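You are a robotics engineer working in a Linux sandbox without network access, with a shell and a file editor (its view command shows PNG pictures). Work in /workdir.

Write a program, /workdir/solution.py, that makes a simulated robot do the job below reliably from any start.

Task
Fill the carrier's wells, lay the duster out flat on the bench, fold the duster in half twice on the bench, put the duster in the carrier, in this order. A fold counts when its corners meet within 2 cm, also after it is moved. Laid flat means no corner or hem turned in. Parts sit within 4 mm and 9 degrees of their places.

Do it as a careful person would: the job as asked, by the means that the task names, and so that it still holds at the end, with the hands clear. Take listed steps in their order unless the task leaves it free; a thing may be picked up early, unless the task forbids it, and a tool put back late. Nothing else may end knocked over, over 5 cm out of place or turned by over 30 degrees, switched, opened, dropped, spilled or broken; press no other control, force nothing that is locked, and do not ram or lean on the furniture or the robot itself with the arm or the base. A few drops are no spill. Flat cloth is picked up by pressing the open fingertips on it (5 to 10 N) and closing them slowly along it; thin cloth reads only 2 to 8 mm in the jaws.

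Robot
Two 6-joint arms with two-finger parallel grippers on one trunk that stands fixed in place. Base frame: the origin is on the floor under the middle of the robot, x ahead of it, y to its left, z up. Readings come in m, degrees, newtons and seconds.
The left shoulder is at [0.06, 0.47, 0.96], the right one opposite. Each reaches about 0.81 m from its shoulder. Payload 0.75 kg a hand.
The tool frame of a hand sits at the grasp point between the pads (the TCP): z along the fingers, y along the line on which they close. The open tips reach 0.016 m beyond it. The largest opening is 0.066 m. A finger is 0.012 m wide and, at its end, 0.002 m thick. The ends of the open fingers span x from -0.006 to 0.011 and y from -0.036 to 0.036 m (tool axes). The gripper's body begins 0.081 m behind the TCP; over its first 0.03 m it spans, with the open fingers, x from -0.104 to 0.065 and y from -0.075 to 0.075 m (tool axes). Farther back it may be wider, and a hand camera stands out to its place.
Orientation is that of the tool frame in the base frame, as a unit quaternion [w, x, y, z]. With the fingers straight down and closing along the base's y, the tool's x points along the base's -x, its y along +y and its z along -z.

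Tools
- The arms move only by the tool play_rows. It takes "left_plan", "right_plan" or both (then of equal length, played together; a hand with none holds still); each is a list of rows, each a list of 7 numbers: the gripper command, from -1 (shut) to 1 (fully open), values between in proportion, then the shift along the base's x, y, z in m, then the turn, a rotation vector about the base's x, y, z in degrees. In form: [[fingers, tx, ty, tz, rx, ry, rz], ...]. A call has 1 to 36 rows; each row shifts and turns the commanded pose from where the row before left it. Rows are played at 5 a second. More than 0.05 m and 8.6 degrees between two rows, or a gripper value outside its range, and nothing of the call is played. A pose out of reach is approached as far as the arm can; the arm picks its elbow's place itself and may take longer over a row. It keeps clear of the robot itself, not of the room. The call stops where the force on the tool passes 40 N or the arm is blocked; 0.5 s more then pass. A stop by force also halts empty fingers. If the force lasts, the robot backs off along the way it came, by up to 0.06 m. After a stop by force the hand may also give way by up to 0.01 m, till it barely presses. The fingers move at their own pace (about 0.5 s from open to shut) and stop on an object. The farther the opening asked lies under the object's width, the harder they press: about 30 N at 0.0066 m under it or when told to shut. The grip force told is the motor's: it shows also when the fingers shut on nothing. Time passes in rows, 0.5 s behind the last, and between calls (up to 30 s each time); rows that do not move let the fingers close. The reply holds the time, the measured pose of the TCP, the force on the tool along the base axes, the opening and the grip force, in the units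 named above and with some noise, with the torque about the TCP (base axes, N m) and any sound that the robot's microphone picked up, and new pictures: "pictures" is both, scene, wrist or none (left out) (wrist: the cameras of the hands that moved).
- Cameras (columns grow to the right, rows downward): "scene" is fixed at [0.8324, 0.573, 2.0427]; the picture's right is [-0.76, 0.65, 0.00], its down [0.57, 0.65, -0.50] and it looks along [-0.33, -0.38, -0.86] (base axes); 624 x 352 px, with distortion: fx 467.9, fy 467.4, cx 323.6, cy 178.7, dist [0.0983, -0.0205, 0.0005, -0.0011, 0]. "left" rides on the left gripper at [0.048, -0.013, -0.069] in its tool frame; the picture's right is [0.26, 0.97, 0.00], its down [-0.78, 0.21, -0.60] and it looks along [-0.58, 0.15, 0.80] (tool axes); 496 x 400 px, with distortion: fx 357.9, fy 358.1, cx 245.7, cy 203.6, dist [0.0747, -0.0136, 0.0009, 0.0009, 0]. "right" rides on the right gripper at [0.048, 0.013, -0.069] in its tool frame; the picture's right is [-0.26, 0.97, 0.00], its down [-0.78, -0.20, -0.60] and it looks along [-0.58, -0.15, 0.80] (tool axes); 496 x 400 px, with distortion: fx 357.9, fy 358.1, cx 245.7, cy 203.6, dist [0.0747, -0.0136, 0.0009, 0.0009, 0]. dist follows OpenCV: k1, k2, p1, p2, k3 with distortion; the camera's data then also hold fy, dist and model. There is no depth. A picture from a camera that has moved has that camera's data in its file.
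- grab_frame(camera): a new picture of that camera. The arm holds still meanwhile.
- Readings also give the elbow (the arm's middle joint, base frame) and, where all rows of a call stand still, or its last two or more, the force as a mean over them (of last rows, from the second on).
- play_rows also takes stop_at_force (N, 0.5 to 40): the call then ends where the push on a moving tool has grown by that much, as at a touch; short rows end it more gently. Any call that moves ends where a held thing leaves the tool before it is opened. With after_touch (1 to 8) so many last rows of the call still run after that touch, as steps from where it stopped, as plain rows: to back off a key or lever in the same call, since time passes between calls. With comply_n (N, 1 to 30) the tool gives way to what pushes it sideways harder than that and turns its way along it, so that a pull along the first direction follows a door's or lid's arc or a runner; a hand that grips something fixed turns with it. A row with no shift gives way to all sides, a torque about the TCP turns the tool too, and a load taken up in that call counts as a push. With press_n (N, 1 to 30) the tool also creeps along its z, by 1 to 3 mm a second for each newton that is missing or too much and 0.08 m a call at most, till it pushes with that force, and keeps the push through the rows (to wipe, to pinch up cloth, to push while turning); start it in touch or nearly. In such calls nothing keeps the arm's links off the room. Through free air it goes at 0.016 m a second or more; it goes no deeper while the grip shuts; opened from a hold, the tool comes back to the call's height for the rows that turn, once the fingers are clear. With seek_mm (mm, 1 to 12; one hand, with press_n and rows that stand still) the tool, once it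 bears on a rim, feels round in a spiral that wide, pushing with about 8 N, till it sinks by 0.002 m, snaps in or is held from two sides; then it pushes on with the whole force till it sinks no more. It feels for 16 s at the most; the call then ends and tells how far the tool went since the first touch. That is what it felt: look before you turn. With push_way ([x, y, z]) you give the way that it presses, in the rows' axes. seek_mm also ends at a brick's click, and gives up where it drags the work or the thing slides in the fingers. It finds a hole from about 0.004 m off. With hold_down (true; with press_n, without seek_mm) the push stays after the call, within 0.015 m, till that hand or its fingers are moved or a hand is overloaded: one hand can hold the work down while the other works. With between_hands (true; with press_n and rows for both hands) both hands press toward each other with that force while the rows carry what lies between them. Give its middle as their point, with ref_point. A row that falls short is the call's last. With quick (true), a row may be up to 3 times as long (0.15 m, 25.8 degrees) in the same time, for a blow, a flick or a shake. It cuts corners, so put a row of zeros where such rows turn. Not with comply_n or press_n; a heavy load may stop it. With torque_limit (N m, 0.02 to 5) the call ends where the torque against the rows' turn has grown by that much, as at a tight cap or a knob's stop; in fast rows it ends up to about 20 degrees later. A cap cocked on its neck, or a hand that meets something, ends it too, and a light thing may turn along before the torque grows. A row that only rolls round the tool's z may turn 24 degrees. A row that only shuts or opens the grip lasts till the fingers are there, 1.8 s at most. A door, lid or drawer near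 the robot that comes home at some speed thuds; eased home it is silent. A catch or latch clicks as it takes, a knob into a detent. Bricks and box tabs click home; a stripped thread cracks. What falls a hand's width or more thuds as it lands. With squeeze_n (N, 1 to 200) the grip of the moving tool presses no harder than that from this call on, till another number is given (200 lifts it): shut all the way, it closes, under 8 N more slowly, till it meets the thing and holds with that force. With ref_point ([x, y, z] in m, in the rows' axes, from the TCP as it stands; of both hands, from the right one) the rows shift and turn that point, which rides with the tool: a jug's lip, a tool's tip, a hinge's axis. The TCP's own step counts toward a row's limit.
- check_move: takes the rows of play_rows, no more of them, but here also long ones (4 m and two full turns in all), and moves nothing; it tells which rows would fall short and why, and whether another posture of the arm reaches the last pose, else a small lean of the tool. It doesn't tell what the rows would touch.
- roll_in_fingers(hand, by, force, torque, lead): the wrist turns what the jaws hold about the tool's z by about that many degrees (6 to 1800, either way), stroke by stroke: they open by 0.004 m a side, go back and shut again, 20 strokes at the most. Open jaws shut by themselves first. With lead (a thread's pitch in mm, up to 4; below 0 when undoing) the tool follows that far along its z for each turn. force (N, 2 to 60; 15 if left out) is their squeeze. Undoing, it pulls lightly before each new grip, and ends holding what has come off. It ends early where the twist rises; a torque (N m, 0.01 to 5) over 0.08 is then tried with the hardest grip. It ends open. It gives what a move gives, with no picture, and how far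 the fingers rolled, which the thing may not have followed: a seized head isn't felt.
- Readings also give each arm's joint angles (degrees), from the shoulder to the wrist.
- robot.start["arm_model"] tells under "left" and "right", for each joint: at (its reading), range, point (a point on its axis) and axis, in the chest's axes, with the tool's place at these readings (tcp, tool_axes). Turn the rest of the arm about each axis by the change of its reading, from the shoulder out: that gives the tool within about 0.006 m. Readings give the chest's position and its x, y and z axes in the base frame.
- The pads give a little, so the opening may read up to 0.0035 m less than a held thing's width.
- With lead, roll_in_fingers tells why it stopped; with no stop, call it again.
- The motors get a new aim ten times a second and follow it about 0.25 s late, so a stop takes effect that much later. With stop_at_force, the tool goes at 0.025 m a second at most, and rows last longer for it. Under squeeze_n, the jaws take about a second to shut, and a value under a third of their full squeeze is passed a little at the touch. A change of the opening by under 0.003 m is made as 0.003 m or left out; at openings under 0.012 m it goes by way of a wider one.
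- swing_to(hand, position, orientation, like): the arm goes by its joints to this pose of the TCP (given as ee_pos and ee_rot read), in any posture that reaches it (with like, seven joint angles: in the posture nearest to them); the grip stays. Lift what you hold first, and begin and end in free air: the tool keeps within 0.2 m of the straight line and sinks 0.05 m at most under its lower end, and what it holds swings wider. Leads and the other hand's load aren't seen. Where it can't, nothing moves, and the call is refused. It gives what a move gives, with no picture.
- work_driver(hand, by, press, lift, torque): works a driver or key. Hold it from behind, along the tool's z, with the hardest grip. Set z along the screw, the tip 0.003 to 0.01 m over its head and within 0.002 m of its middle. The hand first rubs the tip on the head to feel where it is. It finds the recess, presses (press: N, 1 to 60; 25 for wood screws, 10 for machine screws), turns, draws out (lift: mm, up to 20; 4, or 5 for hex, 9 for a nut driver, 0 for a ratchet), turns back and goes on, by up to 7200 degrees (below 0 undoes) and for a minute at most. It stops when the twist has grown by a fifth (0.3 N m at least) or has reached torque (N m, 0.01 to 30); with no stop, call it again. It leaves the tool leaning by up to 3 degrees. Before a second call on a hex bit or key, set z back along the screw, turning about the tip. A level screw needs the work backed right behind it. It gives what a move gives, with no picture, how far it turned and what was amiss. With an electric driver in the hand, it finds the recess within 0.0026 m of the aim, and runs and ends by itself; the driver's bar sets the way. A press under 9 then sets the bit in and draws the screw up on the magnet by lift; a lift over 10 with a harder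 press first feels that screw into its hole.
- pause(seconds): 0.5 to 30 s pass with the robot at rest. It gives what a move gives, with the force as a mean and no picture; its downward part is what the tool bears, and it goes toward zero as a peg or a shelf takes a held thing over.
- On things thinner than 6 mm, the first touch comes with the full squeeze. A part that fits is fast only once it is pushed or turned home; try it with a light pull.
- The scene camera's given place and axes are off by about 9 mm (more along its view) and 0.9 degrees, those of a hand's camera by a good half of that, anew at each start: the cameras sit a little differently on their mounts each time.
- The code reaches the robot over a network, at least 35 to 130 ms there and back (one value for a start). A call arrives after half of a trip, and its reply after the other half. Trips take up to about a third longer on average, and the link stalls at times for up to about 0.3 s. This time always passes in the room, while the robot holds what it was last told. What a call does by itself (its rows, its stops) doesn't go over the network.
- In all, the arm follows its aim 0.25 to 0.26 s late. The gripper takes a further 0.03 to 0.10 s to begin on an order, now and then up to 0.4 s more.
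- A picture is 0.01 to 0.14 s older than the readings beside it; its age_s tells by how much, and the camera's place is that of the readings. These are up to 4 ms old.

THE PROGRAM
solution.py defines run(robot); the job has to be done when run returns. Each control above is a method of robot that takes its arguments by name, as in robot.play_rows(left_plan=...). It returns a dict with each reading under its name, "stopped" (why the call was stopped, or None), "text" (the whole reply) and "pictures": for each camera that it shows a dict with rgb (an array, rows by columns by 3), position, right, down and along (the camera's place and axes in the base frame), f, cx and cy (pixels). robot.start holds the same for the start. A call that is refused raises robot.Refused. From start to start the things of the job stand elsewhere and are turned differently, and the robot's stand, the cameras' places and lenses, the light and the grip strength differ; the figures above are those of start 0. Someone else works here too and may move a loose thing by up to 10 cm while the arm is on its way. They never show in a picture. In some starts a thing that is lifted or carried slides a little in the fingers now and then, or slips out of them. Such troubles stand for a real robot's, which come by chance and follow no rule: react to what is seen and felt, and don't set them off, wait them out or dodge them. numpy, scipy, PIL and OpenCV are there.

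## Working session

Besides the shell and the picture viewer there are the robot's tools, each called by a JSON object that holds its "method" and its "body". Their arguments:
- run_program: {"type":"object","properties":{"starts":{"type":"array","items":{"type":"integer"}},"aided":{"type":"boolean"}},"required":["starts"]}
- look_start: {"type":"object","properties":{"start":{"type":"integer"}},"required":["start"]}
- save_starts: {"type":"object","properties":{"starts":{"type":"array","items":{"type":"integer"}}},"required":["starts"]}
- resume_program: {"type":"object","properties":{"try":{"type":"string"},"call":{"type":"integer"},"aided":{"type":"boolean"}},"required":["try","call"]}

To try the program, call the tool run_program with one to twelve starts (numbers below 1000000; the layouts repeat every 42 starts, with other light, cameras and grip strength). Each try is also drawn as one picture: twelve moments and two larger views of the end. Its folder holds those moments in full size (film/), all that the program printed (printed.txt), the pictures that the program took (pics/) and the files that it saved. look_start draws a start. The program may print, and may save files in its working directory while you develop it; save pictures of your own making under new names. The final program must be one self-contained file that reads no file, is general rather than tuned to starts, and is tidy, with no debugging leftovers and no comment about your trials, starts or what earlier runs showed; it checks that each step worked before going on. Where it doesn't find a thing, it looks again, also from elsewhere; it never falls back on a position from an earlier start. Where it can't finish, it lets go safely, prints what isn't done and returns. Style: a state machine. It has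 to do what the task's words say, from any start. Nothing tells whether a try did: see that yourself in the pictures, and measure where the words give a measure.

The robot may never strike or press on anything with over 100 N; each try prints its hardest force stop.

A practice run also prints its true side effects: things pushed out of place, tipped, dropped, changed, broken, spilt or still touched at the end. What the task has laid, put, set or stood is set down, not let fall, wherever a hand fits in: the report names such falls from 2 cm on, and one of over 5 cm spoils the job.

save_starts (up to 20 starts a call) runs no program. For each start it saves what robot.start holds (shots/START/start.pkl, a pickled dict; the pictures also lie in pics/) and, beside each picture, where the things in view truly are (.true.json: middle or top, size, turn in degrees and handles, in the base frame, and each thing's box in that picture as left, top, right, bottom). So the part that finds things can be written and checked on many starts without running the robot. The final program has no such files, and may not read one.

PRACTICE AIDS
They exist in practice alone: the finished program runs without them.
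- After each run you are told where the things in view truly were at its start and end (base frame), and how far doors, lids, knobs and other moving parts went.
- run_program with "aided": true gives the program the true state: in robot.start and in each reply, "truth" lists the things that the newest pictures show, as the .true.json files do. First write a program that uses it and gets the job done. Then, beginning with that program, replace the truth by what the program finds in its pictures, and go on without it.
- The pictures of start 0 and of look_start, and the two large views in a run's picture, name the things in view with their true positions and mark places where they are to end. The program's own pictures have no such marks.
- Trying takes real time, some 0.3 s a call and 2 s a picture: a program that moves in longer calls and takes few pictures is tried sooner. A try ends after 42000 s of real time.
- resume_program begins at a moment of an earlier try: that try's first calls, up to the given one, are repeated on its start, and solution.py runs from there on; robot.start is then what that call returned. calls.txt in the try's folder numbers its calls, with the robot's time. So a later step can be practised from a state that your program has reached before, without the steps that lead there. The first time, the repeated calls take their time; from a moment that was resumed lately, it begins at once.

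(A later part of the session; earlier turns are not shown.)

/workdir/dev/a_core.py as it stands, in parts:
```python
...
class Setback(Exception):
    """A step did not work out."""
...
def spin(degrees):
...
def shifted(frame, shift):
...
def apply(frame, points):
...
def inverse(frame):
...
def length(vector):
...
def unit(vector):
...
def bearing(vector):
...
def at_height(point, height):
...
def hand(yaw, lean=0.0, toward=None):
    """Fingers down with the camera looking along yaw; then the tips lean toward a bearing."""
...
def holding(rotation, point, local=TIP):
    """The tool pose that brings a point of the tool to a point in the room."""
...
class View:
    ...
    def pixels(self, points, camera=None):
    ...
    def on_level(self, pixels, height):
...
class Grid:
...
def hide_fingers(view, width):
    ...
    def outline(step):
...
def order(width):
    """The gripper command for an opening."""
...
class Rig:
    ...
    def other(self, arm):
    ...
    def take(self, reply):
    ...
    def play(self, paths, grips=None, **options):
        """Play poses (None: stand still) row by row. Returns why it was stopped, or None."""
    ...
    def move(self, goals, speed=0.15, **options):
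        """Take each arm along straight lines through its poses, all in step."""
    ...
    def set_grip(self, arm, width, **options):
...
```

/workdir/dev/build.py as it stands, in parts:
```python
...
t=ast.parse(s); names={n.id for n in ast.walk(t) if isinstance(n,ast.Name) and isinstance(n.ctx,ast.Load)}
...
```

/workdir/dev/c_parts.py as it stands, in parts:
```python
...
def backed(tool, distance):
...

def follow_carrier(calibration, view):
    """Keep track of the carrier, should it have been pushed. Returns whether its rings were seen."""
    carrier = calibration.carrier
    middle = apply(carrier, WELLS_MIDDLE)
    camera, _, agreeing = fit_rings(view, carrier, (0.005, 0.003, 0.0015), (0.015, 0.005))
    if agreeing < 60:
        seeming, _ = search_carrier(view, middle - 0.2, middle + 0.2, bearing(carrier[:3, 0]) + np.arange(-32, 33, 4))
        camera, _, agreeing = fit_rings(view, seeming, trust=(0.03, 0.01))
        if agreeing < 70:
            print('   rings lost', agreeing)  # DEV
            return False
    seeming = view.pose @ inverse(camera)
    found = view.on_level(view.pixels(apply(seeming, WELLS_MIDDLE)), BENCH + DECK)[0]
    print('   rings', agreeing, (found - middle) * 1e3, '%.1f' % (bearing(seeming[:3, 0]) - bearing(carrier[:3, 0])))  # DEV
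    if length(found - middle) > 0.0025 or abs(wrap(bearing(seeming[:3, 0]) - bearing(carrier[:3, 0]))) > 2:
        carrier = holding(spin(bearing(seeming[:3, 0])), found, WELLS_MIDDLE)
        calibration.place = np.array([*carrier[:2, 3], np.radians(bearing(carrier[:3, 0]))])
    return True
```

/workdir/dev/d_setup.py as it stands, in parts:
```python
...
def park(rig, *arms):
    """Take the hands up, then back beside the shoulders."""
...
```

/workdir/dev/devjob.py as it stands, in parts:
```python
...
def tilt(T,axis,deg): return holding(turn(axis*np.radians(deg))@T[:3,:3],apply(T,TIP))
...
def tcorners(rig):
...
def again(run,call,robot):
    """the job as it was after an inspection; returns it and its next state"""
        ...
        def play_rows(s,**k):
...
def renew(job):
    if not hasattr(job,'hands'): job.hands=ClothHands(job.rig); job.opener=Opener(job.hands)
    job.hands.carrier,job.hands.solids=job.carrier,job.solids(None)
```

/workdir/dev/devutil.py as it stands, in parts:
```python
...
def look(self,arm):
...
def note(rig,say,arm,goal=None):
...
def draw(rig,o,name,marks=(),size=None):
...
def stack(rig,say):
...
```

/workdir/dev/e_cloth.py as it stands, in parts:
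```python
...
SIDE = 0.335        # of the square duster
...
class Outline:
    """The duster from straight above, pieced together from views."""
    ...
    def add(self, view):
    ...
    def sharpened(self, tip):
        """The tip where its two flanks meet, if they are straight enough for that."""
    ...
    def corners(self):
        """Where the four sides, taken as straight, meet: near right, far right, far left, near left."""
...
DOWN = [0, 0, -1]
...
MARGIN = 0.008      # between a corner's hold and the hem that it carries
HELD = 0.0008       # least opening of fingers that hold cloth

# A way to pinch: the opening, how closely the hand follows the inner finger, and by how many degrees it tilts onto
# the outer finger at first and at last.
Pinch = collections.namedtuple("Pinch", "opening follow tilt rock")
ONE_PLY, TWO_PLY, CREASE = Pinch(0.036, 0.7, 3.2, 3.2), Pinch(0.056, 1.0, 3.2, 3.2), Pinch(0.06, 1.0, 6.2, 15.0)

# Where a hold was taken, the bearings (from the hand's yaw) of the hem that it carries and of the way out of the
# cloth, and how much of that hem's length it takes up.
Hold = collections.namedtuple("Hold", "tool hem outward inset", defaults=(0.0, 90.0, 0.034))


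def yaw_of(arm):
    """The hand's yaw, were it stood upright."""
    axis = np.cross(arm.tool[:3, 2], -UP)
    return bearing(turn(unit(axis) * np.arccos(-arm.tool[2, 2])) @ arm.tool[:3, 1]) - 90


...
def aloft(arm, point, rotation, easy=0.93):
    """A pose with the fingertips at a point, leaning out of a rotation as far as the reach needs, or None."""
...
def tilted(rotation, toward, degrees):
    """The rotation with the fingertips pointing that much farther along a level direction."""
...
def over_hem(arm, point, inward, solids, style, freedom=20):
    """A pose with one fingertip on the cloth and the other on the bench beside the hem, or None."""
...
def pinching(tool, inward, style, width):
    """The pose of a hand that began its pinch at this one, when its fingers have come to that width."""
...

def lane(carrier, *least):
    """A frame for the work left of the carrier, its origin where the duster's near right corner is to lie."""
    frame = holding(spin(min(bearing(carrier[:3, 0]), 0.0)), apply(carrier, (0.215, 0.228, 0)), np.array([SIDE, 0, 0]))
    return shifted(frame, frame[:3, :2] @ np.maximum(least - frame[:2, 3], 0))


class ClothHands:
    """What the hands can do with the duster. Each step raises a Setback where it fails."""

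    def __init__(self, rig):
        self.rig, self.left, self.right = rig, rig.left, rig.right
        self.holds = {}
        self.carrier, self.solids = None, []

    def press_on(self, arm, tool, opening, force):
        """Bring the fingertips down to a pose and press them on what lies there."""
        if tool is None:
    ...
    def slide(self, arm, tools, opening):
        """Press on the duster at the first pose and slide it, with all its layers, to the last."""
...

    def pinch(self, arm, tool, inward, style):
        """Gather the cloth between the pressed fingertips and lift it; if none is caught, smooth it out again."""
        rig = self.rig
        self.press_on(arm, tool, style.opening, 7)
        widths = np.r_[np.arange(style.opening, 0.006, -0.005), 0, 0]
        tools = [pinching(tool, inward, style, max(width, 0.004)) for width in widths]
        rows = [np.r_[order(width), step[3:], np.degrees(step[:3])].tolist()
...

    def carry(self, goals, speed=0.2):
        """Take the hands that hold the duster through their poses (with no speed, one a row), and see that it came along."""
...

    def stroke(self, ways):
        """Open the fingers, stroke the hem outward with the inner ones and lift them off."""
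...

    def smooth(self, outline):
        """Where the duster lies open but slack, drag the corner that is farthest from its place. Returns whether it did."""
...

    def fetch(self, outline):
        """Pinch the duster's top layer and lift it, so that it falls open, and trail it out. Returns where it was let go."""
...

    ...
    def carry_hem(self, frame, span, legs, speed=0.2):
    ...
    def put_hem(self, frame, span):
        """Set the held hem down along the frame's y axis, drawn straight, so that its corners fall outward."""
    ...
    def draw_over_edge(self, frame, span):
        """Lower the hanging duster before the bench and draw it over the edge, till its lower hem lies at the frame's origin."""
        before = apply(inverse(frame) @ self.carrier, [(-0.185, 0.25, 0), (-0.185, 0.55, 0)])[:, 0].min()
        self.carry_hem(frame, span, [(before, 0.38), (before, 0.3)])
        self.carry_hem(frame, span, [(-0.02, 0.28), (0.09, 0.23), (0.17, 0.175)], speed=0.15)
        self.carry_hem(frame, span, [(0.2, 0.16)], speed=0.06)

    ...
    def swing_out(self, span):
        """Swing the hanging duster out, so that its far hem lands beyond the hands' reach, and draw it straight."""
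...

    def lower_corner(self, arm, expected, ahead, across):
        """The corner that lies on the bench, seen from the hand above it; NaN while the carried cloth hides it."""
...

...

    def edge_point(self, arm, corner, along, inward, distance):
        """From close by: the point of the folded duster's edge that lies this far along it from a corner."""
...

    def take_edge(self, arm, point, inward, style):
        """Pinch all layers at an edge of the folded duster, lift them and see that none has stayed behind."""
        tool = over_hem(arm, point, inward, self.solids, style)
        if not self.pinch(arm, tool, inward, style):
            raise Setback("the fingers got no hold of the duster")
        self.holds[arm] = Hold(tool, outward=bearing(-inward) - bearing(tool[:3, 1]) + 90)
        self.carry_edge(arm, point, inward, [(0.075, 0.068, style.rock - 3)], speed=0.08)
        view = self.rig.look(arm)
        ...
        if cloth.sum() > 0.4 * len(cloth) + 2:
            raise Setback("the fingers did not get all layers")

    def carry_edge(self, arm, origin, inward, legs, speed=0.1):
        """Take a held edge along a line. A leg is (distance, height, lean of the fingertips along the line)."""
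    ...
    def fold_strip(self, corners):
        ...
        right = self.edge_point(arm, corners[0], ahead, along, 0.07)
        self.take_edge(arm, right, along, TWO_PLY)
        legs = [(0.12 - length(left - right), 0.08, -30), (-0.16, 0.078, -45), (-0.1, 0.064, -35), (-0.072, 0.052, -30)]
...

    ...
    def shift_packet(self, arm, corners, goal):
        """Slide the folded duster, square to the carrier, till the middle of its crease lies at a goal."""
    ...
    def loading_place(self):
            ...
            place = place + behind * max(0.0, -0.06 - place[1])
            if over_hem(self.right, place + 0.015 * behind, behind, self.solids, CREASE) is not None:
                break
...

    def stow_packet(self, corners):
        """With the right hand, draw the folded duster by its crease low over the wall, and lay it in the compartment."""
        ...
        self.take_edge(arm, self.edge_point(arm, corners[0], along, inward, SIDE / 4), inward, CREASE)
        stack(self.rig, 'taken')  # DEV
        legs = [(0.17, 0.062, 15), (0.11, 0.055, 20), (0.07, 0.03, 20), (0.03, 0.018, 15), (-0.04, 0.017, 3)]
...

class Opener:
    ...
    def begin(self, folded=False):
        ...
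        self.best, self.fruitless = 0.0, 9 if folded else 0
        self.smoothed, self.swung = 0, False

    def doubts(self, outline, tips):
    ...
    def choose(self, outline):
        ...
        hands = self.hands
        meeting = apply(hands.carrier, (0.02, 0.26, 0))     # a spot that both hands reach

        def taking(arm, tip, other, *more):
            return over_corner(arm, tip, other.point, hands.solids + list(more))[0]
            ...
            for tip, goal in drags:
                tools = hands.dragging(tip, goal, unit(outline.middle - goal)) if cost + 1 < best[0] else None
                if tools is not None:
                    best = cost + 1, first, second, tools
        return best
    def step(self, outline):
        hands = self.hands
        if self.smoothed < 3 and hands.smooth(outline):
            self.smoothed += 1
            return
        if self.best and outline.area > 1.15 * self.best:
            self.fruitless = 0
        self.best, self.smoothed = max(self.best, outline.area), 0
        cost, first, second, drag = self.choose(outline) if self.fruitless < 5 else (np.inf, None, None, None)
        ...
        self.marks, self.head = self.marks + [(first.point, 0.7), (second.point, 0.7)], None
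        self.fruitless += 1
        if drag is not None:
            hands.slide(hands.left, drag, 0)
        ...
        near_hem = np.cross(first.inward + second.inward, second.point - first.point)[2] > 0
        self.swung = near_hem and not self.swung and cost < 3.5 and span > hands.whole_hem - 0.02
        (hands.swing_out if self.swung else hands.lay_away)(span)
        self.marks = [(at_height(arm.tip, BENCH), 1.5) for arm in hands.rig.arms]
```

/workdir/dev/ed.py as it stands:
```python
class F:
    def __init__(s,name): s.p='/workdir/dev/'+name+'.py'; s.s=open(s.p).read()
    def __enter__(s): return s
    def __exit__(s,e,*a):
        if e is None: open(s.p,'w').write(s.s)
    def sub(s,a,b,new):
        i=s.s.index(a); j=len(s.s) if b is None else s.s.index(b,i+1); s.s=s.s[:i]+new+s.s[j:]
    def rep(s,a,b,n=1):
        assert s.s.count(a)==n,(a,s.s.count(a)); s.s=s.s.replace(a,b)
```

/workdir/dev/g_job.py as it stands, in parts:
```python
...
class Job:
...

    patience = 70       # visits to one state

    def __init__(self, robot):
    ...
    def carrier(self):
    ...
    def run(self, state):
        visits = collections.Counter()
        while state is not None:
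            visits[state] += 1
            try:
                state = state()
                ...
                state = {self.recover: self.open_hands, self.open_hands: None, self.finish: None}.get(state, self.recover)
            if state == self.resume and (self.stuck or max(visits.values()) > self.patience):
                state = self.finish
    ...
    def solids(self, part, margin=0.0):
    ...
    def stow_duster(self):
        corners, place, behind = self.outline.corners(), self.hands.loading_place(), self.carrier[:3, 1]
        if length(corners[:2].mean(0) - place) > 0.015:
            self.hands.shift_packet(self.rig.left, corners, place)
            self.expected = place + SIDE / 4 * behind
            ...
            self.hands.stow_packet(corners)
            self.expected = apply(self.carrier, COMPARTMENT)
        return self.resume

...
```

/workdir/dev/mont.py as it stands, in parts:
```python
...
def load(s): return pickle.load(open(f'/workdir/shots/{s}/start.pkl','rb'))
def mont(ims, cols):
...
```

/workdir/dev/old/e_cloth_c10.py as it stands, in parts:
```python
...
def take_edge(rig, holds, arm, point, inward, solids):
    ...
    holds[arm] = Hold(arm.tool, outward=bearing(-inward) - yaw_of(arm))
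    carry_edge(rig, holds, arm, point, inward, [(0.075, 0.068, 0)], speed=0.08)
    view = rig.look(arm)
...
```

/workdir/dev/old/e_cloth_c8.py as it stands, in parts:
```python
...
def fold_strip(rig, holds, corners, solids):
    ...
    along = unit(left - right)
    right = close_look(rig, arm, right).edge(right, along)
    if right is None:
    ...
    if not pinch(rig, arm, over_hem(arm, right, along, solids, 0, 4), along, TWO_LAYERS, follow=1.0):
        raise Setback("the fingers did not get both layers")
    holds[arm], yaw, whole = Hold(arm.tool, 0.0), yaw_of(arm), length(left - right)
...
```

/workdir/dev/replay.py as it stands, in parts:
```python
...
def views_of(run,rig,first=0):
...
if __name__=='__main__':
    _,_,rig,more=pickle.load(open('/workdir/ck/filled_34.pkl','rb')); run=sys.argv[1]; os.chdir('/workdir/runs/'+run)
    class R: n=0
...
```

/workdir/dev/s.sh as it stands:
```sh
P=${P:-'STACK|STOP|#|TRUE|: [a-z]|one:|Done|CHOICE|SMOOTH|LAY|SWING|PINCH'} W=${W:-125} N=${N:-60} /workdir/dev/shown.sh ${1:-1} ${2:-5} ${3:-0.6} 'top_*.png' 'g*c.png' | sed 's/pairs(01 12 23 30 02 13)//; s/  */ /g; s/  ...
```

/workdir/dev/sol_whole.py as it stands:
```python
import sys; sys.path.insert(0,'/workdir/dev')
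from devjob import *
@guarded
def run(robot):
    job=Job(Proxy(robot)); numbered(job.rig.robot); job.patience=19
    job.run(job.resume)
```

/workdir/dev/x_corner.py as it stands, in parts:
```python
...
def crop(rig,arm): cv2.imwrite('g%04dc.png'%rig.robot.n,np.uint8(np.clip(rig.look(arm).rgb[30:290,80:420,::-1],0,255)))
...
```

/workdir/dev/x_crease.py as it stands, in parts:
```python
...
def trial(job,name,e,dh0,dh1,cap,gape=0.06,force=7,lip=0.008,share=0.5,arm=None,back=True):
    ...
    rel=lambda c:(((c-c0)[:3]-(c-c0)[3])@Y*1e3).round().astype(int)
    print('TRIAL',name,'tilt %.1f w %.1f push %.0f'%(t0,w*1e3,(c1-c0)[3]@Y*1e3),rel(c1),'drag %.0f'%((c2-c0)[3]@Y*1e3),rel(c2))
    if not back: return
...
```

View /workdir/dev/v.png

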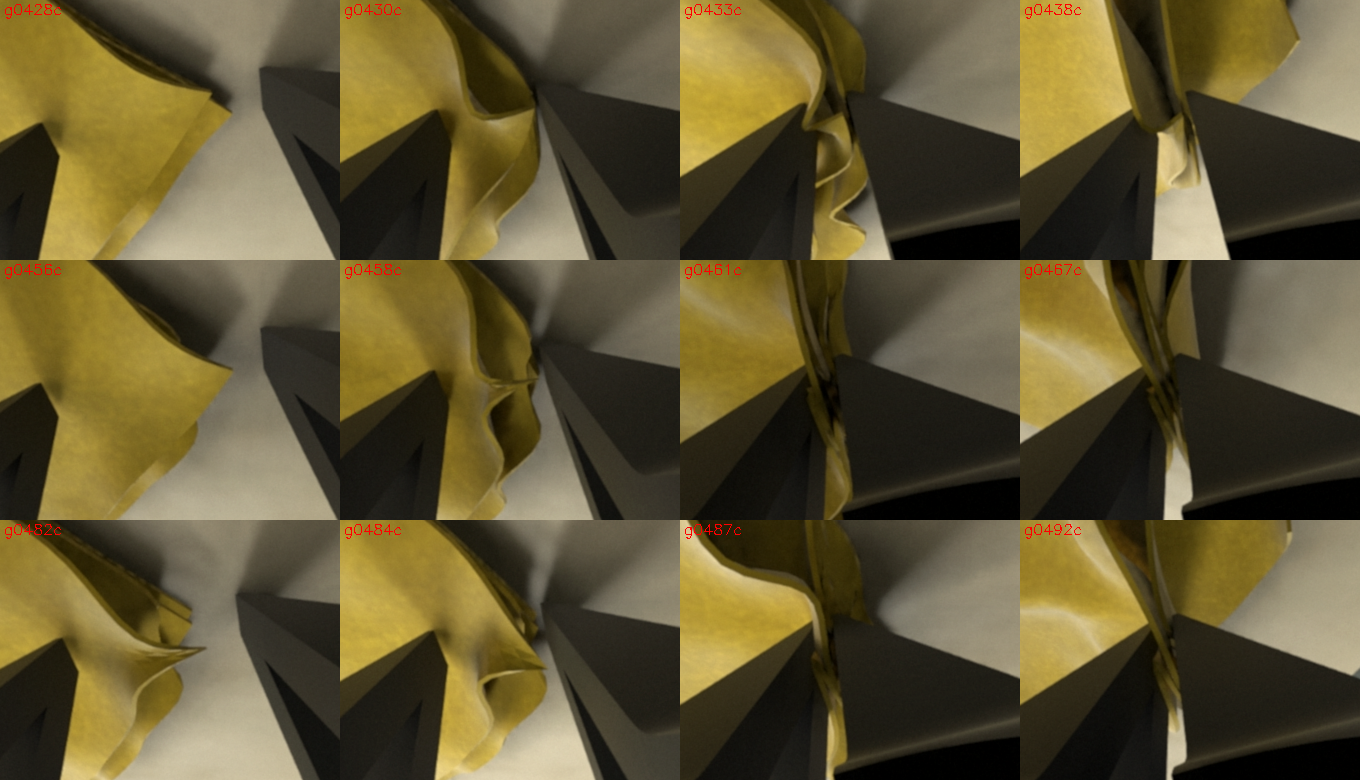

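```bash
cd /workdir; cat > dev/x_pin.py <<'E'
from x_corner import *
def pinned(job,name,style,pin=0.035,lip=0.008,force=7,share=0.5,back=True,pics=True):
    h=job.hands; rig=job.rig; R=rig.right; L=rig.left; q=job.outline.corners(); X=unit(q[1]-q[0]); Y=np.cross(UP,X); park(rig,L)
    p=h.edge_point(R,q[0],X,Y,SIDE/2*share); c0=tcorners(rig)
    T=over_hem(R,p+(LIP-lip)*Y,Y,h.solids,style); C=unit(at_height(T[:3,1],0))
    h.press_on(L,holding(tilted(hand(bearing(C)-90),-C,45),p+(style.opening-lip+pin)*C),0,5)
    h.press_on(R,T,style.opening,force)
    widths=np.r_[np.arange(style.opening,0.006,-0.005),0,0]; P=[pinching(T,Y,style,max(w,0.004)) for w in widths]
    rows=[[float(v) for v in (order(w),*gap(a,b)[3:],*np.degrees(gap(a,b)[:3]))] for w,a,b in zip(widths[1:],P,P[1:])]; k=len(rows)-5
    if pics: rig.take(rig.robot.play_rows(right_plan=rows[:k],press_n=force,push_way=DOWN)); R.grip=rows[k-1][0]; crop(rig,R)
    rig.take(rig.robot.play_rows(right_plan=rows[k*pics:],press_n=force,push_way=DOWN)); R.grip=-1.0
    if rig.reply['stopped']: rig.set_grip(R,0)
    if pics: crop(rig,R)
    c1=tcorners(rig); w1=R.width
    rig.move({L:[shifted(L.tool,UP*0.02),backed(shifted(L.tool,UP*0.02),0.12)]},speed=0.1)
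    rig.move({R:shifted(R.tool,UP*0.025)},speed=0.08); h.holds[R]=Hold(T,outward=bearing(-Y)-bearing(T[:3,1])+90)
    h.carry_edge(R,p,Y,[(0.06,0.06,15),(-0.005,0.062,15)],speed=0.07); crop(rig,R); w=R.width; c2=tcorners(rig)
    rel=lambda c:(((c-c0)[:3]-(c-c0)[3])@Y*1e3).round().astype(int)
    print('STACK',name,'w %.1f %.1f push %.0f'%(w1*1e3,w*1e3,(c1-c0)[3]@Y*1e3),rel(c1),'drag %.0f'%((c2-c0)[3]@Y*1e3),rel(c2))
    if not back: return
    h.carry_edge(R,p,Y,[(0.01,0.04,5)],speed=0.07); rig.set_grip(R,0.05); h.carry_edge(R,p,Y,[(0.0,0.05,0),(-0.03,0.07,0)]); h.holds.clear(); park(rig,R)
    c=tcorners(rig); d=c0[3]-c[3]; a=q[2:].mean(0)-d-0.04*Y
    h.slide(L,[aloft(L,at_height(s,BENCH),hand(bearing(-Y))) for s in (a,a+d)],0.066); stack(rig,'back')
E
cat > solution.py <<'E'
import sys; sys.path.insert(0,'/workdir/dev')
from x_pin import *
@guarded
def run(robot):
    job,st=again('141_start21',410,robot)
    pinned(job,'A',Pinch(0.06,1.0,5,20))
    pinned(job,'B',Pinch(0.06,1.0,7,20))
    pinned(job,'C',Pinch(0.06,1.0,3.5,14),pin=0.042,back=False)
E
```

```text
(no output)
```

{"method": "resume_program", "body": {"try": "141_start21", "call": 409, "aided": true}}

```text
start 21: the program ran to its end; ended at 899 s after 92 calls; force stops 1, the hardest at 40 N; side effects: hc cloth is still touched; picture: runs/150_start21/film.png
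truly, at the start (base frame, m): screen spray middle [0.56, -0.301, 0.796], turned -95.0 degrees; contact cleaner middle [0.571, -0.172, 0.791], turned -95.0 degrees; dusting brush middle [0.582, -0.047, 0.784], turned -95.0 degrees; heat paste middle [0.554, -0.366, 0.767], turned -95.0 degrees; solder dispenser middle [0.565, -0.237, 0.775], turned -95.0 degrees; fuse pack middle [0.576, -0.107, 0.77], turned -95.0 degrees; duster middle [0.501, 0.265, 0.761], its own corners [[0.476, 0.273, 0.741], [0.418, 0.207, 0.761], [0.625, 0.231, 0.741], [0.544, 0.368, 0.742]], 24% lying open; carrier top [0.38, -0.115, 0.744], turned -93.0 degrees; folded blue t-shirt middle [0.426, -0.588, 0.769], turned -92.0 degrees; folded blue t-shirt middle [0.432, -0.595, 0.749], turned -95.0 degrees
truly, at the end (base frame, m): screen spray middle [0.436, -0.264, 0.796], turned -59.0 degrees; contact cleaner middle [0.433, -0.327, 0.791], turned -110.0 degrees; dusting brush middle [0.369, -0.26, 0.784], turned -148.0 degrees; heat paste middle [0.365, -0.323, 0.767], turned -100.0 degrees; solder dispenser middle [0.298, -0.257, 0.775], turned -78.0 degrees; fuse pack middle [0.294, -0.318, 0.77], turned -94.0 degrees; duster middle [0.418, 0.097, 0.772], its own corners [[0.331, 0.145, 0.742], [0.328, 0.152, 0.743], [0.322, 0.126, 0.743], [0.331, 0.141, 0.741]], 19% lying open; bench top [0.568, -0.111, 0.74], turned -93.0 degrees; carrier top [0.373, -0.116, 0.744], turned -94.0 degrees; house-call carrier middle [0.369, -0.18, 0.757], turned -94.0 degrees; long steel tray middle [0.568, -0.207, 0.746], turned -95.0 degrees; blue plug middle [0.347, 0.689, 0.746], turned -93.0 degrees
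```

```bash
cd /workdir; P='STACK|STOP|#|STATE' dev/s.sh 1 3 1
```

```text
== runs/150_start21
423 STOP row 7 (right hand): the held thing left the tool; the commanded pose is now the
433 STACK A w 9.9 9.6 push -7 [1 0 1] drag -52 [ 1 1 -19]
445 STACK back max 26 xy 26 [319 224 1] rel [1 3 1] [0 9 4] [-11 -15 4]
458 STOP row 4 (right hand): the force on the tool passed its limit at 40 N (the reading
467 STACK B w 10.9 10.6 push -3 [-1 0 -1] drag -55 [-1 0 -2]
479 STACK back max 28 xy 28 [319 221 1] rel [2 3 1] [ 0 10 4] [ -9 -16 3]
493 STOP row 1 (right hand): the held thing left the tool; the commanded pose is now the
502 STACK C w 4.2 3.8 push -6 [0 0 0] drag -79 [1 1 1]
```

View /workdir/dev/v.png

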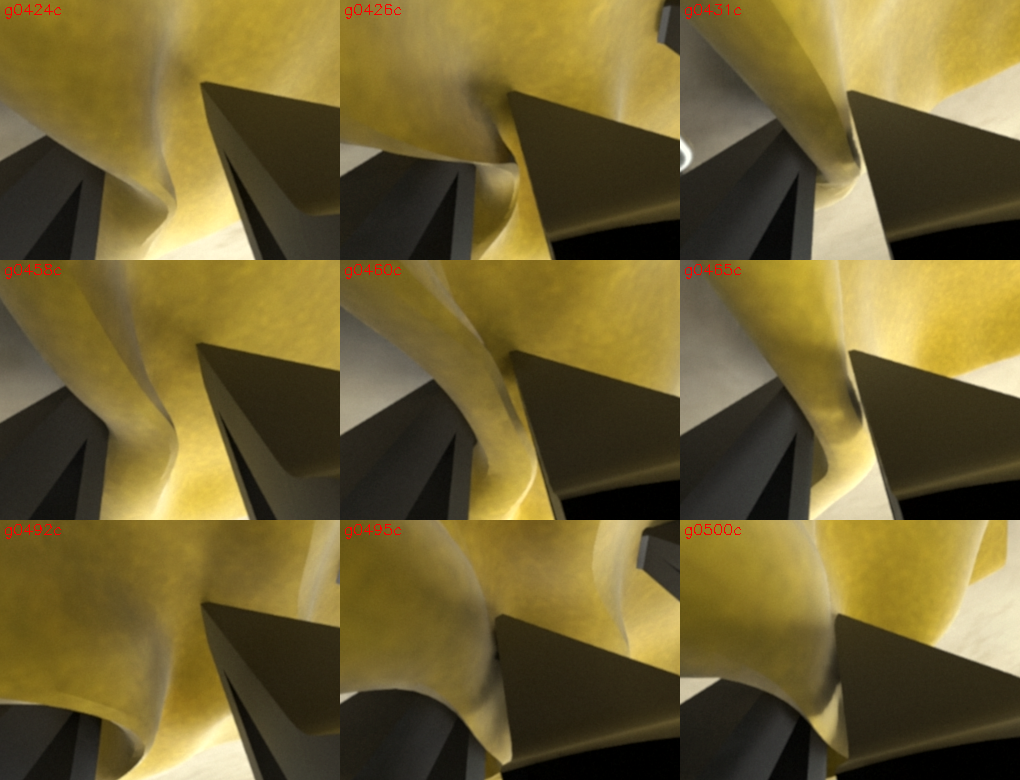

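```bash
cd /workdir; cat >> dev/x_pin.py <<'E'
def shut(rig,R,T,Y,style,force=7,step=0.005):
    widths=np.r_[np.arange(style.opening,0.006,-step),0,0]; P=[pinching(T,Y,style,max(w,0.004)) for w in widths]
    rows=[[float(v) for v in (order(w),*gap(a,b)[3:],*np.degrees(gap(a,b)[:3]))] for w,a,b in zip(widths[1:],P,P[1:])]
    rig.take(rig.robot.play_rows(right_plan=rows,press_n=force,push_way=DOWN)); R.grip=-1.0
    if rig.reply['stopped']: rig.set_grip(R,0)
def worked(job,styles,pin=0.1,lip=0.008,share=0.5,stop=True):
    h=job.hands; rig=job.rig; R=rig.right; L=rig.left; q=job.outline.corners(); X=unit(q[1]-q[0]); Y=np.cross(UP,X); park(rig,L)
    p=h.edge_point(R,q[0],X,Y,SIDE/2*share); c0=tcorners(rig); rel=lambda c:(((c-c0)[:3]-(c-c0)[3])@Y*1e3).round().astype(int)
    h.press_on(L,holding(tilted(hand(bearing(Y)-85),-Y,45),p+pin*Y),0,5)
    for style in styles:
        T=over_hem(R,p+(LIP-lip)*Y,Y,h.solids,style); C=unit(at_height(T[:3,1],0)); h.press_on(R,T,style.opening,7); crop(rig,R); shut(rig,R,T,Y,style); W=[R.width]
        if W[-1]>0.005:
            S=R.tool; rig.play({R:[tilt(S,UP,a) for a in (7,12,5,-2,-9,-4,0)]}); W.append(R.width)
        if W[-1]>0.005:
            rig.set_grip(R,0.016); rig.set_grip(R,0); W.append(R.width)
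        if W[-1]>0.005:
            S=R.tool; rig.play({R:[shifted(S,UP*a) for a in (0.005,0.01,0.01,0.003)]}); W.append(R.width)
        print('STACK',tuple(style),(np.array(W)*1e3).round(1),rel(tcorners(rig))); crop(rig,R)
        if W[-1]<=0.005 and stop or style is styles[-1]: break
        rig.play({R:[shifted(pinching(T,Y,style,w),UP*0.006) for w in np.linspace(0.01,style.opening,5)]},{R:order(np.linspace(0.01,style.opening,5))})
    rig.move({L:[shifted(L.tool,UP*0.02),backed(shifted(L.tool,UP*0.02),0.12)]},speed=0.1)
    rig.move({R:shifted(R.tool,UP*0.025)},speed=0.08); h.holds[R]=Hold(T,outward=bearing(-Y)-bearing(T[:3,1])+90)
    h.carry_edge(R,p,Y,[(0.06,0.06,15),(-0.005,0.062,15)],speed=0.07); crop(rig,R); c2=tcorners(rig)
    print('STACK w %.1f'%(R.width*1e3),'drag %.0f'%((c2-c0)[3]@Y*1e3),rel(c2))
E
cat > solution.py <<'E'
import sys; sys.path.insert(0,'/workdir/dev')
from x_pin import *
@guarded
def run(robot):
    job,st=again('141_start21',410,robot)
    worked(job,[Pinch(g,1.0,t,20) for g,t in ((0.06,5),(0.05,6),(0.04,7),(0.032,8),(0.066,5),(0.055,5))],stop=False)
E
```

```text
(no output)
```

{"method": "resume_program", "body": {"try": "141_start21", "call": 409, "aided": true}}

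```text
start 21: the program ran to its end; ended at 856 s after 78 calls; force stops 4, the hardest at 40 N; side effects: hc cloth is still touched; picture: runs/151_start21/film.png
truly, at the start (base frame, m): screen spray middle [0.56, -0.301, 0.796], turned -95.0 degrees; contact cleaner middle [0.571, -0.172, 0.791], turned -95.0 degrees; dusting brush middle [0.582, -0.047, 0.784], turned -95.0 degrees; heat paste middle [0.554, -0.366, 0.767], turned -95.0 degrees; solder dispenser middle [0.565, -0.237, 0.775], turned -95.0 degrees; fuse pack middle [0.576, -0.107, 0.77], turned -95.0 degrees; duster middle [0.501, 0.265, 0.761], its own corners [[0.476, 0.273, 0.741], [0.418, 0.207, 0.761], [0.625, 0.231, 0.741], [0.544, 0.368, 0.742]], 24% lying open; carrier top [0.38, -0.115, 0.744], turned -93.0 degrees; folded blue t-shirt middle [0.426, -0.588, 0.769], turned -92.0 degrees; folded blue t-shirt middle [0.432, -0.595, 0.749], turned -95.0 degrees
truly, at the end (base frame, m): screen spray middle [0.436, -0.264, 0.796], turned -59.0 degrees; contact cleaner middle [0.433, -0.327, 0.791], turned -110.0 degrees; dusting brush middle [0.369, -0.26, 0.784], turned -148.0 degrees; heat paste middle [0.365, -0.323, 0.767], turned -100.0 degrees; solder dispenser middle [0.298, -0.257, 0.775], turned -78.0 degrees; fuse pack middle [0.294, -0.318, 0.77], turned -94.0 degrees; duster middle [0.391, 0.101, 0.764], its own corners [[0.318, 0.173, 0.743], [0.318, 0.181, 0.744], [0.313, 0.165, 0.747], [0.318, 0.168, 0.741]], 21% lying open; bench top [0.568, -0.111, 0.74], turned -93.0 degrees; carrier top [0.373, -0.116, 0.744], turned -94.0 degrees; house-call carrier middle [0.369, -0.18, 0.757], turned -94.0 degrees; long steel tray middle [0.568,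 -0.207, 0.746], turned -95.0 degrees; blue lead middle [0.477, 0.68, 0.743]
```

```bash
cd /workdir; P='STACK|STOP|#|STATE' dev/s.sh 1 6 0.7
```

```text
== runs/151_start21
424 STOP row 8 (right hand): the force on the tool passed its limit at 40 N (the reading
426 STACK (0.06, 1.0, 5, 20) [3.5] [ 0 0 -7]
434 STOP row 5 (right hand): the force on the tool passed its limit at 40 N (the reading
440 STACK (0.05, 1.0, 6, 20) [10.9 10.6 9. 8.6] [ 0 0 -10]
448 STOP row 5 (right hand): the force on the tool passed its limit at 40 N (the reading
454 STACK (0.04, 1.0, 7, 20) [11.2 10.9 10.9 10.9] [ 1 0 -8]
463 STACK (0.032, 1.0, 8, 20) [3.8] [ 0 0 -10]
472 STACK (0.066, 1.0, 5, 20) [3.8] [ 0 0 -8]
480 STOP row 7 (right hand): the force on the tool passed its limit at 40 N (the reading
482 STACK (0.055, 1.0, 5, 20) [3.2] [ 3 5 -4]
488 STACK w 2.9 drag -61 [ 3 4 -4]
```

View /workdir/dev/v.png

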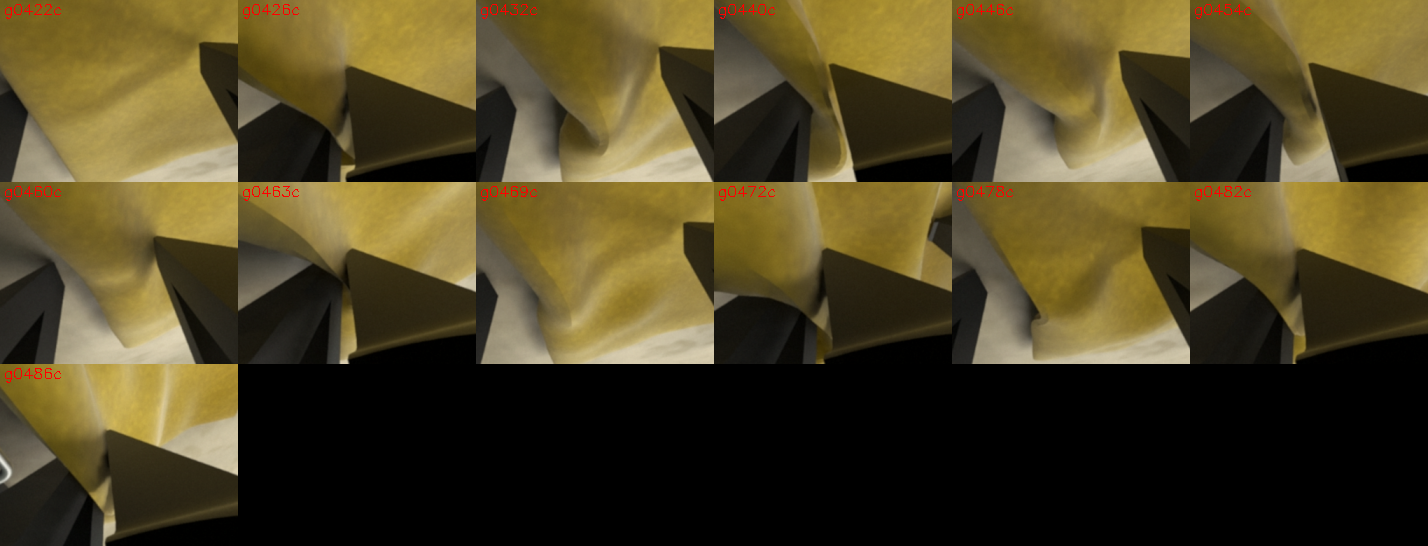

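```bash
cd /workdir/dev; cat > t44.py <<'E'
from replay import *
from mont import mont
_,_,rig,more=pickle.load(open('/workdir/ck/filled_34.pkl','rb')); cal=more[0]['calibration'] if isinstance(more[0],dict) else more[0]
V={v.n:v for v in views_of('147_start34',rig,300)}; F=lane(cal.carrier,0.3,0.03); print(F[:3,3]); ims=[]
for n in (315,316,318,319,694,695,1019,1020,1243,1244,1417,1418)+tuple(k for k in V if 1605<k<1613)[:2]:
    v=V[n]; hide_fingers(v,0.002); e=apply(F,(0,0 if v.side=='right' else SIDE,0)); o=Outline(e,0.12,0.001).add(v); im=np.ascontiguousarray(o.rgb[::-1,::-1,::-1]); cv2.drawMarker(im,(120,120),(0,0,255),0,10); cv2.putText(im,str(n),(2,12),0,0.5,(0,0,255)); ims.append(im)
    if n<320: print(n,apply(inverse(F),v.tip),apply(inverse(F),v.eye))
cv2.imwrite('v.png',mont(ims,6))
E
python3 t44.py; cd ../runs; grep -h CORNER 13[6-9]_*/log.txt 14[01]_*/log.txt | awk '{printf "%s %s %s %s; ",$1,$3,$4,$5}'
```

```text
[0.3  0.03 0.74]
315 [0.0638 0.0269 0.0722] [ 0.056  -0.0313  0.1536]
316 [0.0637 0.306  0.0738] [0.0795 0.3398 0.1768]
318 [0.037  0.0285 0.0597] [ 0.0361 -0.0206  0.1472]
319 [0.0394 0.3067 0.0592] [0.0564 0.3404 0.1622]
268 right -0.0004999999999999449 0.011500000000000052; 269 left 0.01650000000000007 -0.0024999999999999467; 389 right 0.016000000000000056 0.014500000000000056; 390 left 0.02850000000000011 -0.007999999999999965; 305 right 0.012000000000000045 0.008000000000000047; 306 left 0.01650000000000007 -0.005499999999999975; 357 right nan 0.012; 358 left -0.001 -0.008; 360 right -0.013 0.013; 361 left -0.001 -0.008; 
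```

View /workdir/dev/v.png

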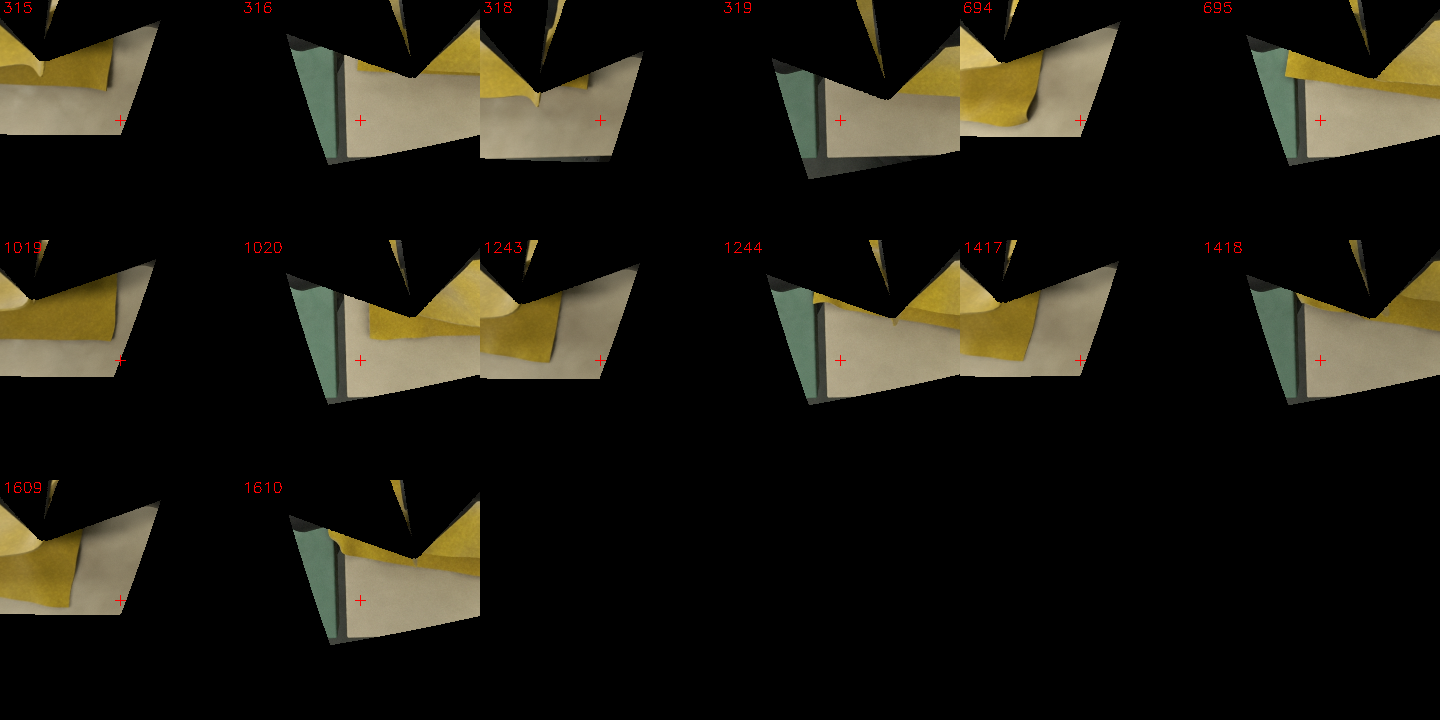

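```bash
cd /workdir/dev; cp e_cloth.py old/e_cloth_151.py; cp g_job.py old/g_job_151.py; cat > /tmp/e.py <<'E'
from ed import F
with F('e_cloth') as f:
    f.sub('ONE_PLY, TWO_PLY, CREASE =','\n\n# Where a hold','''ONE_PLY, TWO_PLY = Pinch(0.036, 0.7, 3.2, 3.2), Pinch(0.056, 1.0, 3.2, 3.2)
CREASE = [Pinch(opening, 1.0, 0.3 / opening, 18.0) for opening in (0.06, 0.034, 0.066, 0.055, 0.03, 0.046, 0.063, 0.036)]''')
    f.rep('''HELD = 0.0008       # least opening of fingers that hold cloth
''','''HELD = 0.0008       # least opening of fingers that hold cloth
TIGHT = 0.0055      # above this opening the fingers are stuck on a fold, and the layers within it are loose
''')
    f.sub('def lane(','\n\nclass ClothHands','''def lane(carrier, *least):
    """A frame for the work between the carrier and the bench's left end; the duster's near right corner is to lie at its origin."""
    frame = holding(spin(min(bearing(carrier[:3, 0]), 0.0)), apply(carrier, (0.215, 0.228, 0)), np.array([SIDE, 0, 0]))
    least = np.minimum(least, (np.inf, apply(carrier, (-0.1, 0.345, 0))[1]))
    return shifted(frame, frame[:3, :2] @ np.maximum(least - frame[:2, 3], 0))
''')
    f.sub('    def pinch(self','    def carry(self','''    def gather(self, arm, tool, inward, style):
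        """Press the fingertips on the cloth and close them slowly along it."""
        rig = self.rig
        self.press_on(arm, tool, style.opening, 7)
        widths = np.r_[np.arange(style.opening, 0.006, -0.005), 0, 0]
        tools = [pinching(tool, inward, style, max(width, 0.004)) for width in widths]
        rows = [np.r_[order(width), step[3:], np.degrees(step[:3])].tolist()
                for width, step in zip(widths[1:], map(gap, tools, tools[1:]))]
        rig.take(rig.robot.play_rows(**{arm.side + "_plan": rows}, press_n=7, push_way=DOWN))
        arm.grip = -1.0
        if rig.reply["stopped"]:
            print('   GATHER', rig.reply["stopped"][60:200], arm.force, rig.other(arm).force)  # DEV
            rig.set_grip(arm, 0)
        note(rig, 'PINCH', arm)  # DEV

    def pinch(self, arm, tool, inward, style):
        """Gather the cloth and lift it; if none is caught, smooth it out again."""
        self.gather(arm, tool, inward, style)
        self.rig.move({arm: shifted(arm.tool, UP * 0.025)}, speed=0.08)
        if arm.width >= HELD + 0.0003:
            return True
        note(self.rig, 'PINCH failed', arm)  # DEV
        self.rig.move({arm: shifted(tool, 0.012 * (UP + inward))}, speed=0.08)
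        self.stroke({arm: -inward})
        return False

''')
    f.sub('    def smooth(self','    def fetch(self','')
    f.sub('    def lower_corner(self','    def edge_point(self','''    def lower_corner(self, arm, expected, inward):
        """The corner that lies on the bench, seen from the hand above it; None while it is hidden."""
        view = self.rig.look(arm)
        outline, fingers = Outline(expected, 0.14, 0.001).add(view), view.on_level(view.pixels(arm.tip), BENCH)[0]
        tips = [outline.sharpened(tip) for tip in outline.tips(0.018) if tip.inward @ inward > 0.7 and length(tip.point - fingers) > 0.022]
        draw(self.rig, outline, 'hem', [expected]); print('   CORNER', arm.side, [((t.point - expected)[:2] * 1e3).round() for t in tips])  # DEV
        return min((tip.point for tip in tips), key=lambda point: point @ inward, default=None)

    def lower_hem(self, frame):
        """Carry the held hem back till both lower corners have been seen. Returns their frame, or None if they lie badly."""
        corners = dict.fromkeys((self.right, self.left))
        self.carry_hem(frame, self.whole_hem, [(0.15, 0.125, 20, 145)], speed=0.1)
        for leg in ((0.11, 0.095), (0.08, 0.075), (0.05, 0.06), (0.02, 0.055)):
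            self.carry_hem(frame, self.whole_hem, [(*leg, 45, 145)], speed=0.1)
            for arm, y, inward in ((self.right, 0, 45), (self.left, SIDE, -45)):
                if corners[arm] is None:
                    corners[arm] = self.lower_corner(arm, apply(frame, (0.02, y, 0)), frame[:3, :3] @ way(inward))
            right, left = corners.values()
            if right is not None and left is not None:
                found = holding(spin(bearing(left - right) - 90), (left + right) / 2, np.array([0.002, SIDE / 2 - 0.003, 0]))
                return found if abs(length(left - right) - SIDE + 0.005) < 0.015 and apply(inverse(frame), left)[1] < SIDE + 0.035 else None
        return None

    def fold_square(self):
        """Lay the held duster's lower half anew, and bring the held hem back onto the corners that are seen lying there."""
        frame = lane(self.carrier, 0.3, 0.03)
        for _ in range(3):
            self.draw_over_edge(frame, self.whole_hem)
            found = self.lower_hem(frame)
            if found is not None:
                return self.put_hem(found, self.whole_hem)
        self.swing_out(self.whole_hem)
        raise Setback("the duster's lower half does not lie straight")

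''')
    f.rep('''        self.carry_hem(frame, span, [(before, 0.38), (before, 0.3)])
''','''        self.carry_hem(frame, span, [(before, 0.38)])
        self.rig.take(self.rig.robot.pause(seconds=1.0))
        self.carry_hem(frame, span, [(before, 0.3)])
''')
    f.rep("behind, self.solids, CREASE) is not None","behind, self.solids, CREASE[0]) is not None")
    f.sub('    def stow_packet(self','        stack(self.rig','''    def take_crease(self, point, inward):
        """While the left hand holds the layers down, the right hand pinches the crease, till it has it tightly."""
        rig, arm = self.rig, self.right
        tools = [over_hem(arm, point, inward, self.solids, style) for style in CREASE]
        pinches = [(tool, style) for tool, style in zip(tools, CREASE) if tool is not None]
        if not pinches:
            raise Setback("the duster's crease is out of reach")
        pin = holding(tilted(hand(bearing(inward) - 85), -inward, 45), point + 0.1 * inward)
        rig.move({arm: shifted(pinches[0][0], 0.08 * UP - 0.03 * inward)})
        try:
            self.press_on(self.left, pin, 0, 5)
            for tool, style in pinches:
                self.gather(arm, tool, inward, style)
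                if 3 * HELD < arm.width < TIGHT:
                    self.holds[arm] = edge_hold(tool, inward)
                    return
                widths = np.linspace(0.012, style.opening, 5)
                rig.play({arm: [shifted(pinching(tool, inward, style, width), UP * 0.006) for width in widths]}, {arm: order(widths)})
            raise Setback("the fingers got no tight hold of the duster")
        finally:
            rig.move({self.left: [shifted(pin, UP * 0.03), shifted(pin, 0.12 * (UP + inward))]}, speed=0.1)

    def stow_packet(self, corners):
        """With the right hand, draw the folded duster by its crease low over the wall, and lay it in the compartment."""
        arm, along, behind = self.right, unit(corners[1] - corners[0]), self.carrier[:3, 1]
        inward, goal = np.cross(UP, along), apply(self.carrier, COMPARTMENT)
        park(self.rig, self.left)
        point = self.edge_point(arm, corners[0], along, inward, SIDE / 4)
        self.take_crease(point, inward)
        self.carry({arm: [shifted(arm.tool, UP * 0.025)]}, speed=0.08)
        self.carry_edge(arm, point, inward, [(0.05, 0.062, 15)], speed=0.08)
''')
    f.rep('Hold(tool, outward=bearing(-inward) - bearing(tool[:3, 1]) + 90)','edge_hold(tool, inward)')
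    f.rep('''def yaw_of(arm):''','''def edge_hold(tool, inward):
    return Hold(tool, outward=bearing(-inward) - bearing(tool[:3, 1]) + 90)


def yaw_of(arm):''')
    f.rep('''    def take_edge(self, arm, point, inward, style):
        """Pinch all layers at an edge of the folded duster, lift them and see that none has stayed behind."""
        tool = over_hem(arm, point, inward, self.solids, style)
        if not self.pinch(arm, tool, inward, style):''','''    def take_edge(self, arm, point, inward):
        """Pinch both layers at an edge of the folded duster, lift them and see that neither has stayed behind."""
        tool = over_hem(arm, point, inward, self.solids, TWO_PLY)
        if not self.pinch(arm, tool, inward, TWO_PLY):''')
    f.rep('[(0.075, 0.068, style.rock - 3)]','[(0.075, 0.068, 0)]'); f.rep('did not get all layers','did not get both layers'); f.rep('right, along, TWO_PLY)','right, along)')
    f.rep('        self.smoothed, self.swung = 0, False\n','        self.swings = 0     # in a row\n')
    f.rep('''        meeting = apply(hands.carrier, (0.02, 0.26, 0))     # a spot that both hands reach
''','''        meeting = apply(hands.carrier, (0.02, 0.26, 0))     # a spot that both hands reach
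        detour = 5 if outline.area > 0.7 * SIDE ** 2 else 1     # the cost of a drag, which spoils a duster that lies nearly open
''')
    f.rep('cost + 1 <','cost + detour <'); f.rep('best = cost + 1,','best = cost + detour,')
    f.sub('        if self.smoothed < 3','        if self.best and','')
    f.rep('self.best, self.smoothed = max(self.best, outline.area), 0','self.best = max(self.best, outline.area)')
    f.rep('''        self.fruitless += 1
        hands.take_hem''','''        self.fruitless += outline.area < 0.7 * SIDE ** 2
        hands.take_hem''')
    f.rep('''        self.swung = near_hem and not self.swung and cost < 3.5 and span > hands.whole_hem - 0.02
        (hands.swing_out if self.swung else hands.lay_away)(span)''','''        swing = near_hem and self.swings < 2 and (cost < 3.5 or outline.area > 0.7 * SIDE ** 2) and span > hands.whole_hem - 0.02
        self.swings = self.swings + 1 if swing else 0
        (hands.swing_out if swing else hands.lay_away)(span)''')
with F('g_job') as f:
    f.rep('''        if length(corners[:2].mean(0) - place) > 0.015:
''','''        middle = apply(self.carrier, COMPARTMENT)
        if length(self.outline.middle - middle) < 0.1:
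            self.hands.shift_packet(self.rig.right, corners + UP * FLOOR, middle - SIDE / 4 * behind)
        elif length(corners[:2].mean(0) - place) > 0.015:
''')
    f.rep('''            self.expected = apply(self.carrier, COMPARTMENT)
''','''            self.expected = middle
''')
    f.rep('''    patience = 70       # visits to one state
''','''    patience = 6000     # seconds
''')
    f.rep('''        visits = collections.Counter()
''',''); f.rep('''            visits[state] += 1
''',''); f.rep('max(visits.values()) > self.patience','self.rig.reply["time"] > self.patience')
with F('devjob') as f:
    f.rep("    job.hands.carrier,job.hands.solids=job.carrier,job.solids(None)","    job.hands.carrier,job.hands.solids=job.carrier,job.solids(None); job.opener.__dict__.setdefault('swings',0); job.patience=job.rig.reply['time']+500")
E
PYTHONPATH=. python3 /tmp/e.py; sed -i 's/job.patience=19/job.patience=1100/' sol_whole.py; cat t42.py; python3 build.py /tmp/s.py
```

```text
import sys,pickle,glob; sys.path.insert(0,'/workdir/dev')
from devjob import *
lay=pickle.load(open('/workdir/ck/layouts.pkl','rb'))
start=pickle.load(open(glob.glob('/workdir/shots/*/start.pkl')[0],'rb'))
L,R=Arm('left',start),Arm('right',start)
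for k in (0,8,21,32,20,23,12,15,13):
    c=lay[k]; S=carrier_solids(c); beside=apply(c,(0,0.229,0)); goal=np.array([min(beside[0],0.365),max(beside[1],0.01),BENCH]); out=[]
    for b in (88,93,98):
      for d in (-0.015,-0.007,0,0.007,0.015,0.025):
        T=over_hem(R,goal+d*way(b),way(b),S,20,WIDE); out.append('--' if T is None else '%d/%d'%(wrap(bearing(T[:3,1])-b,180),np.degrees(np.arccos(-T[2,2]))))
      out.append('|')
    print(k,goal[:2],*out)
2264 lines
unbound set()
unused [] []
```

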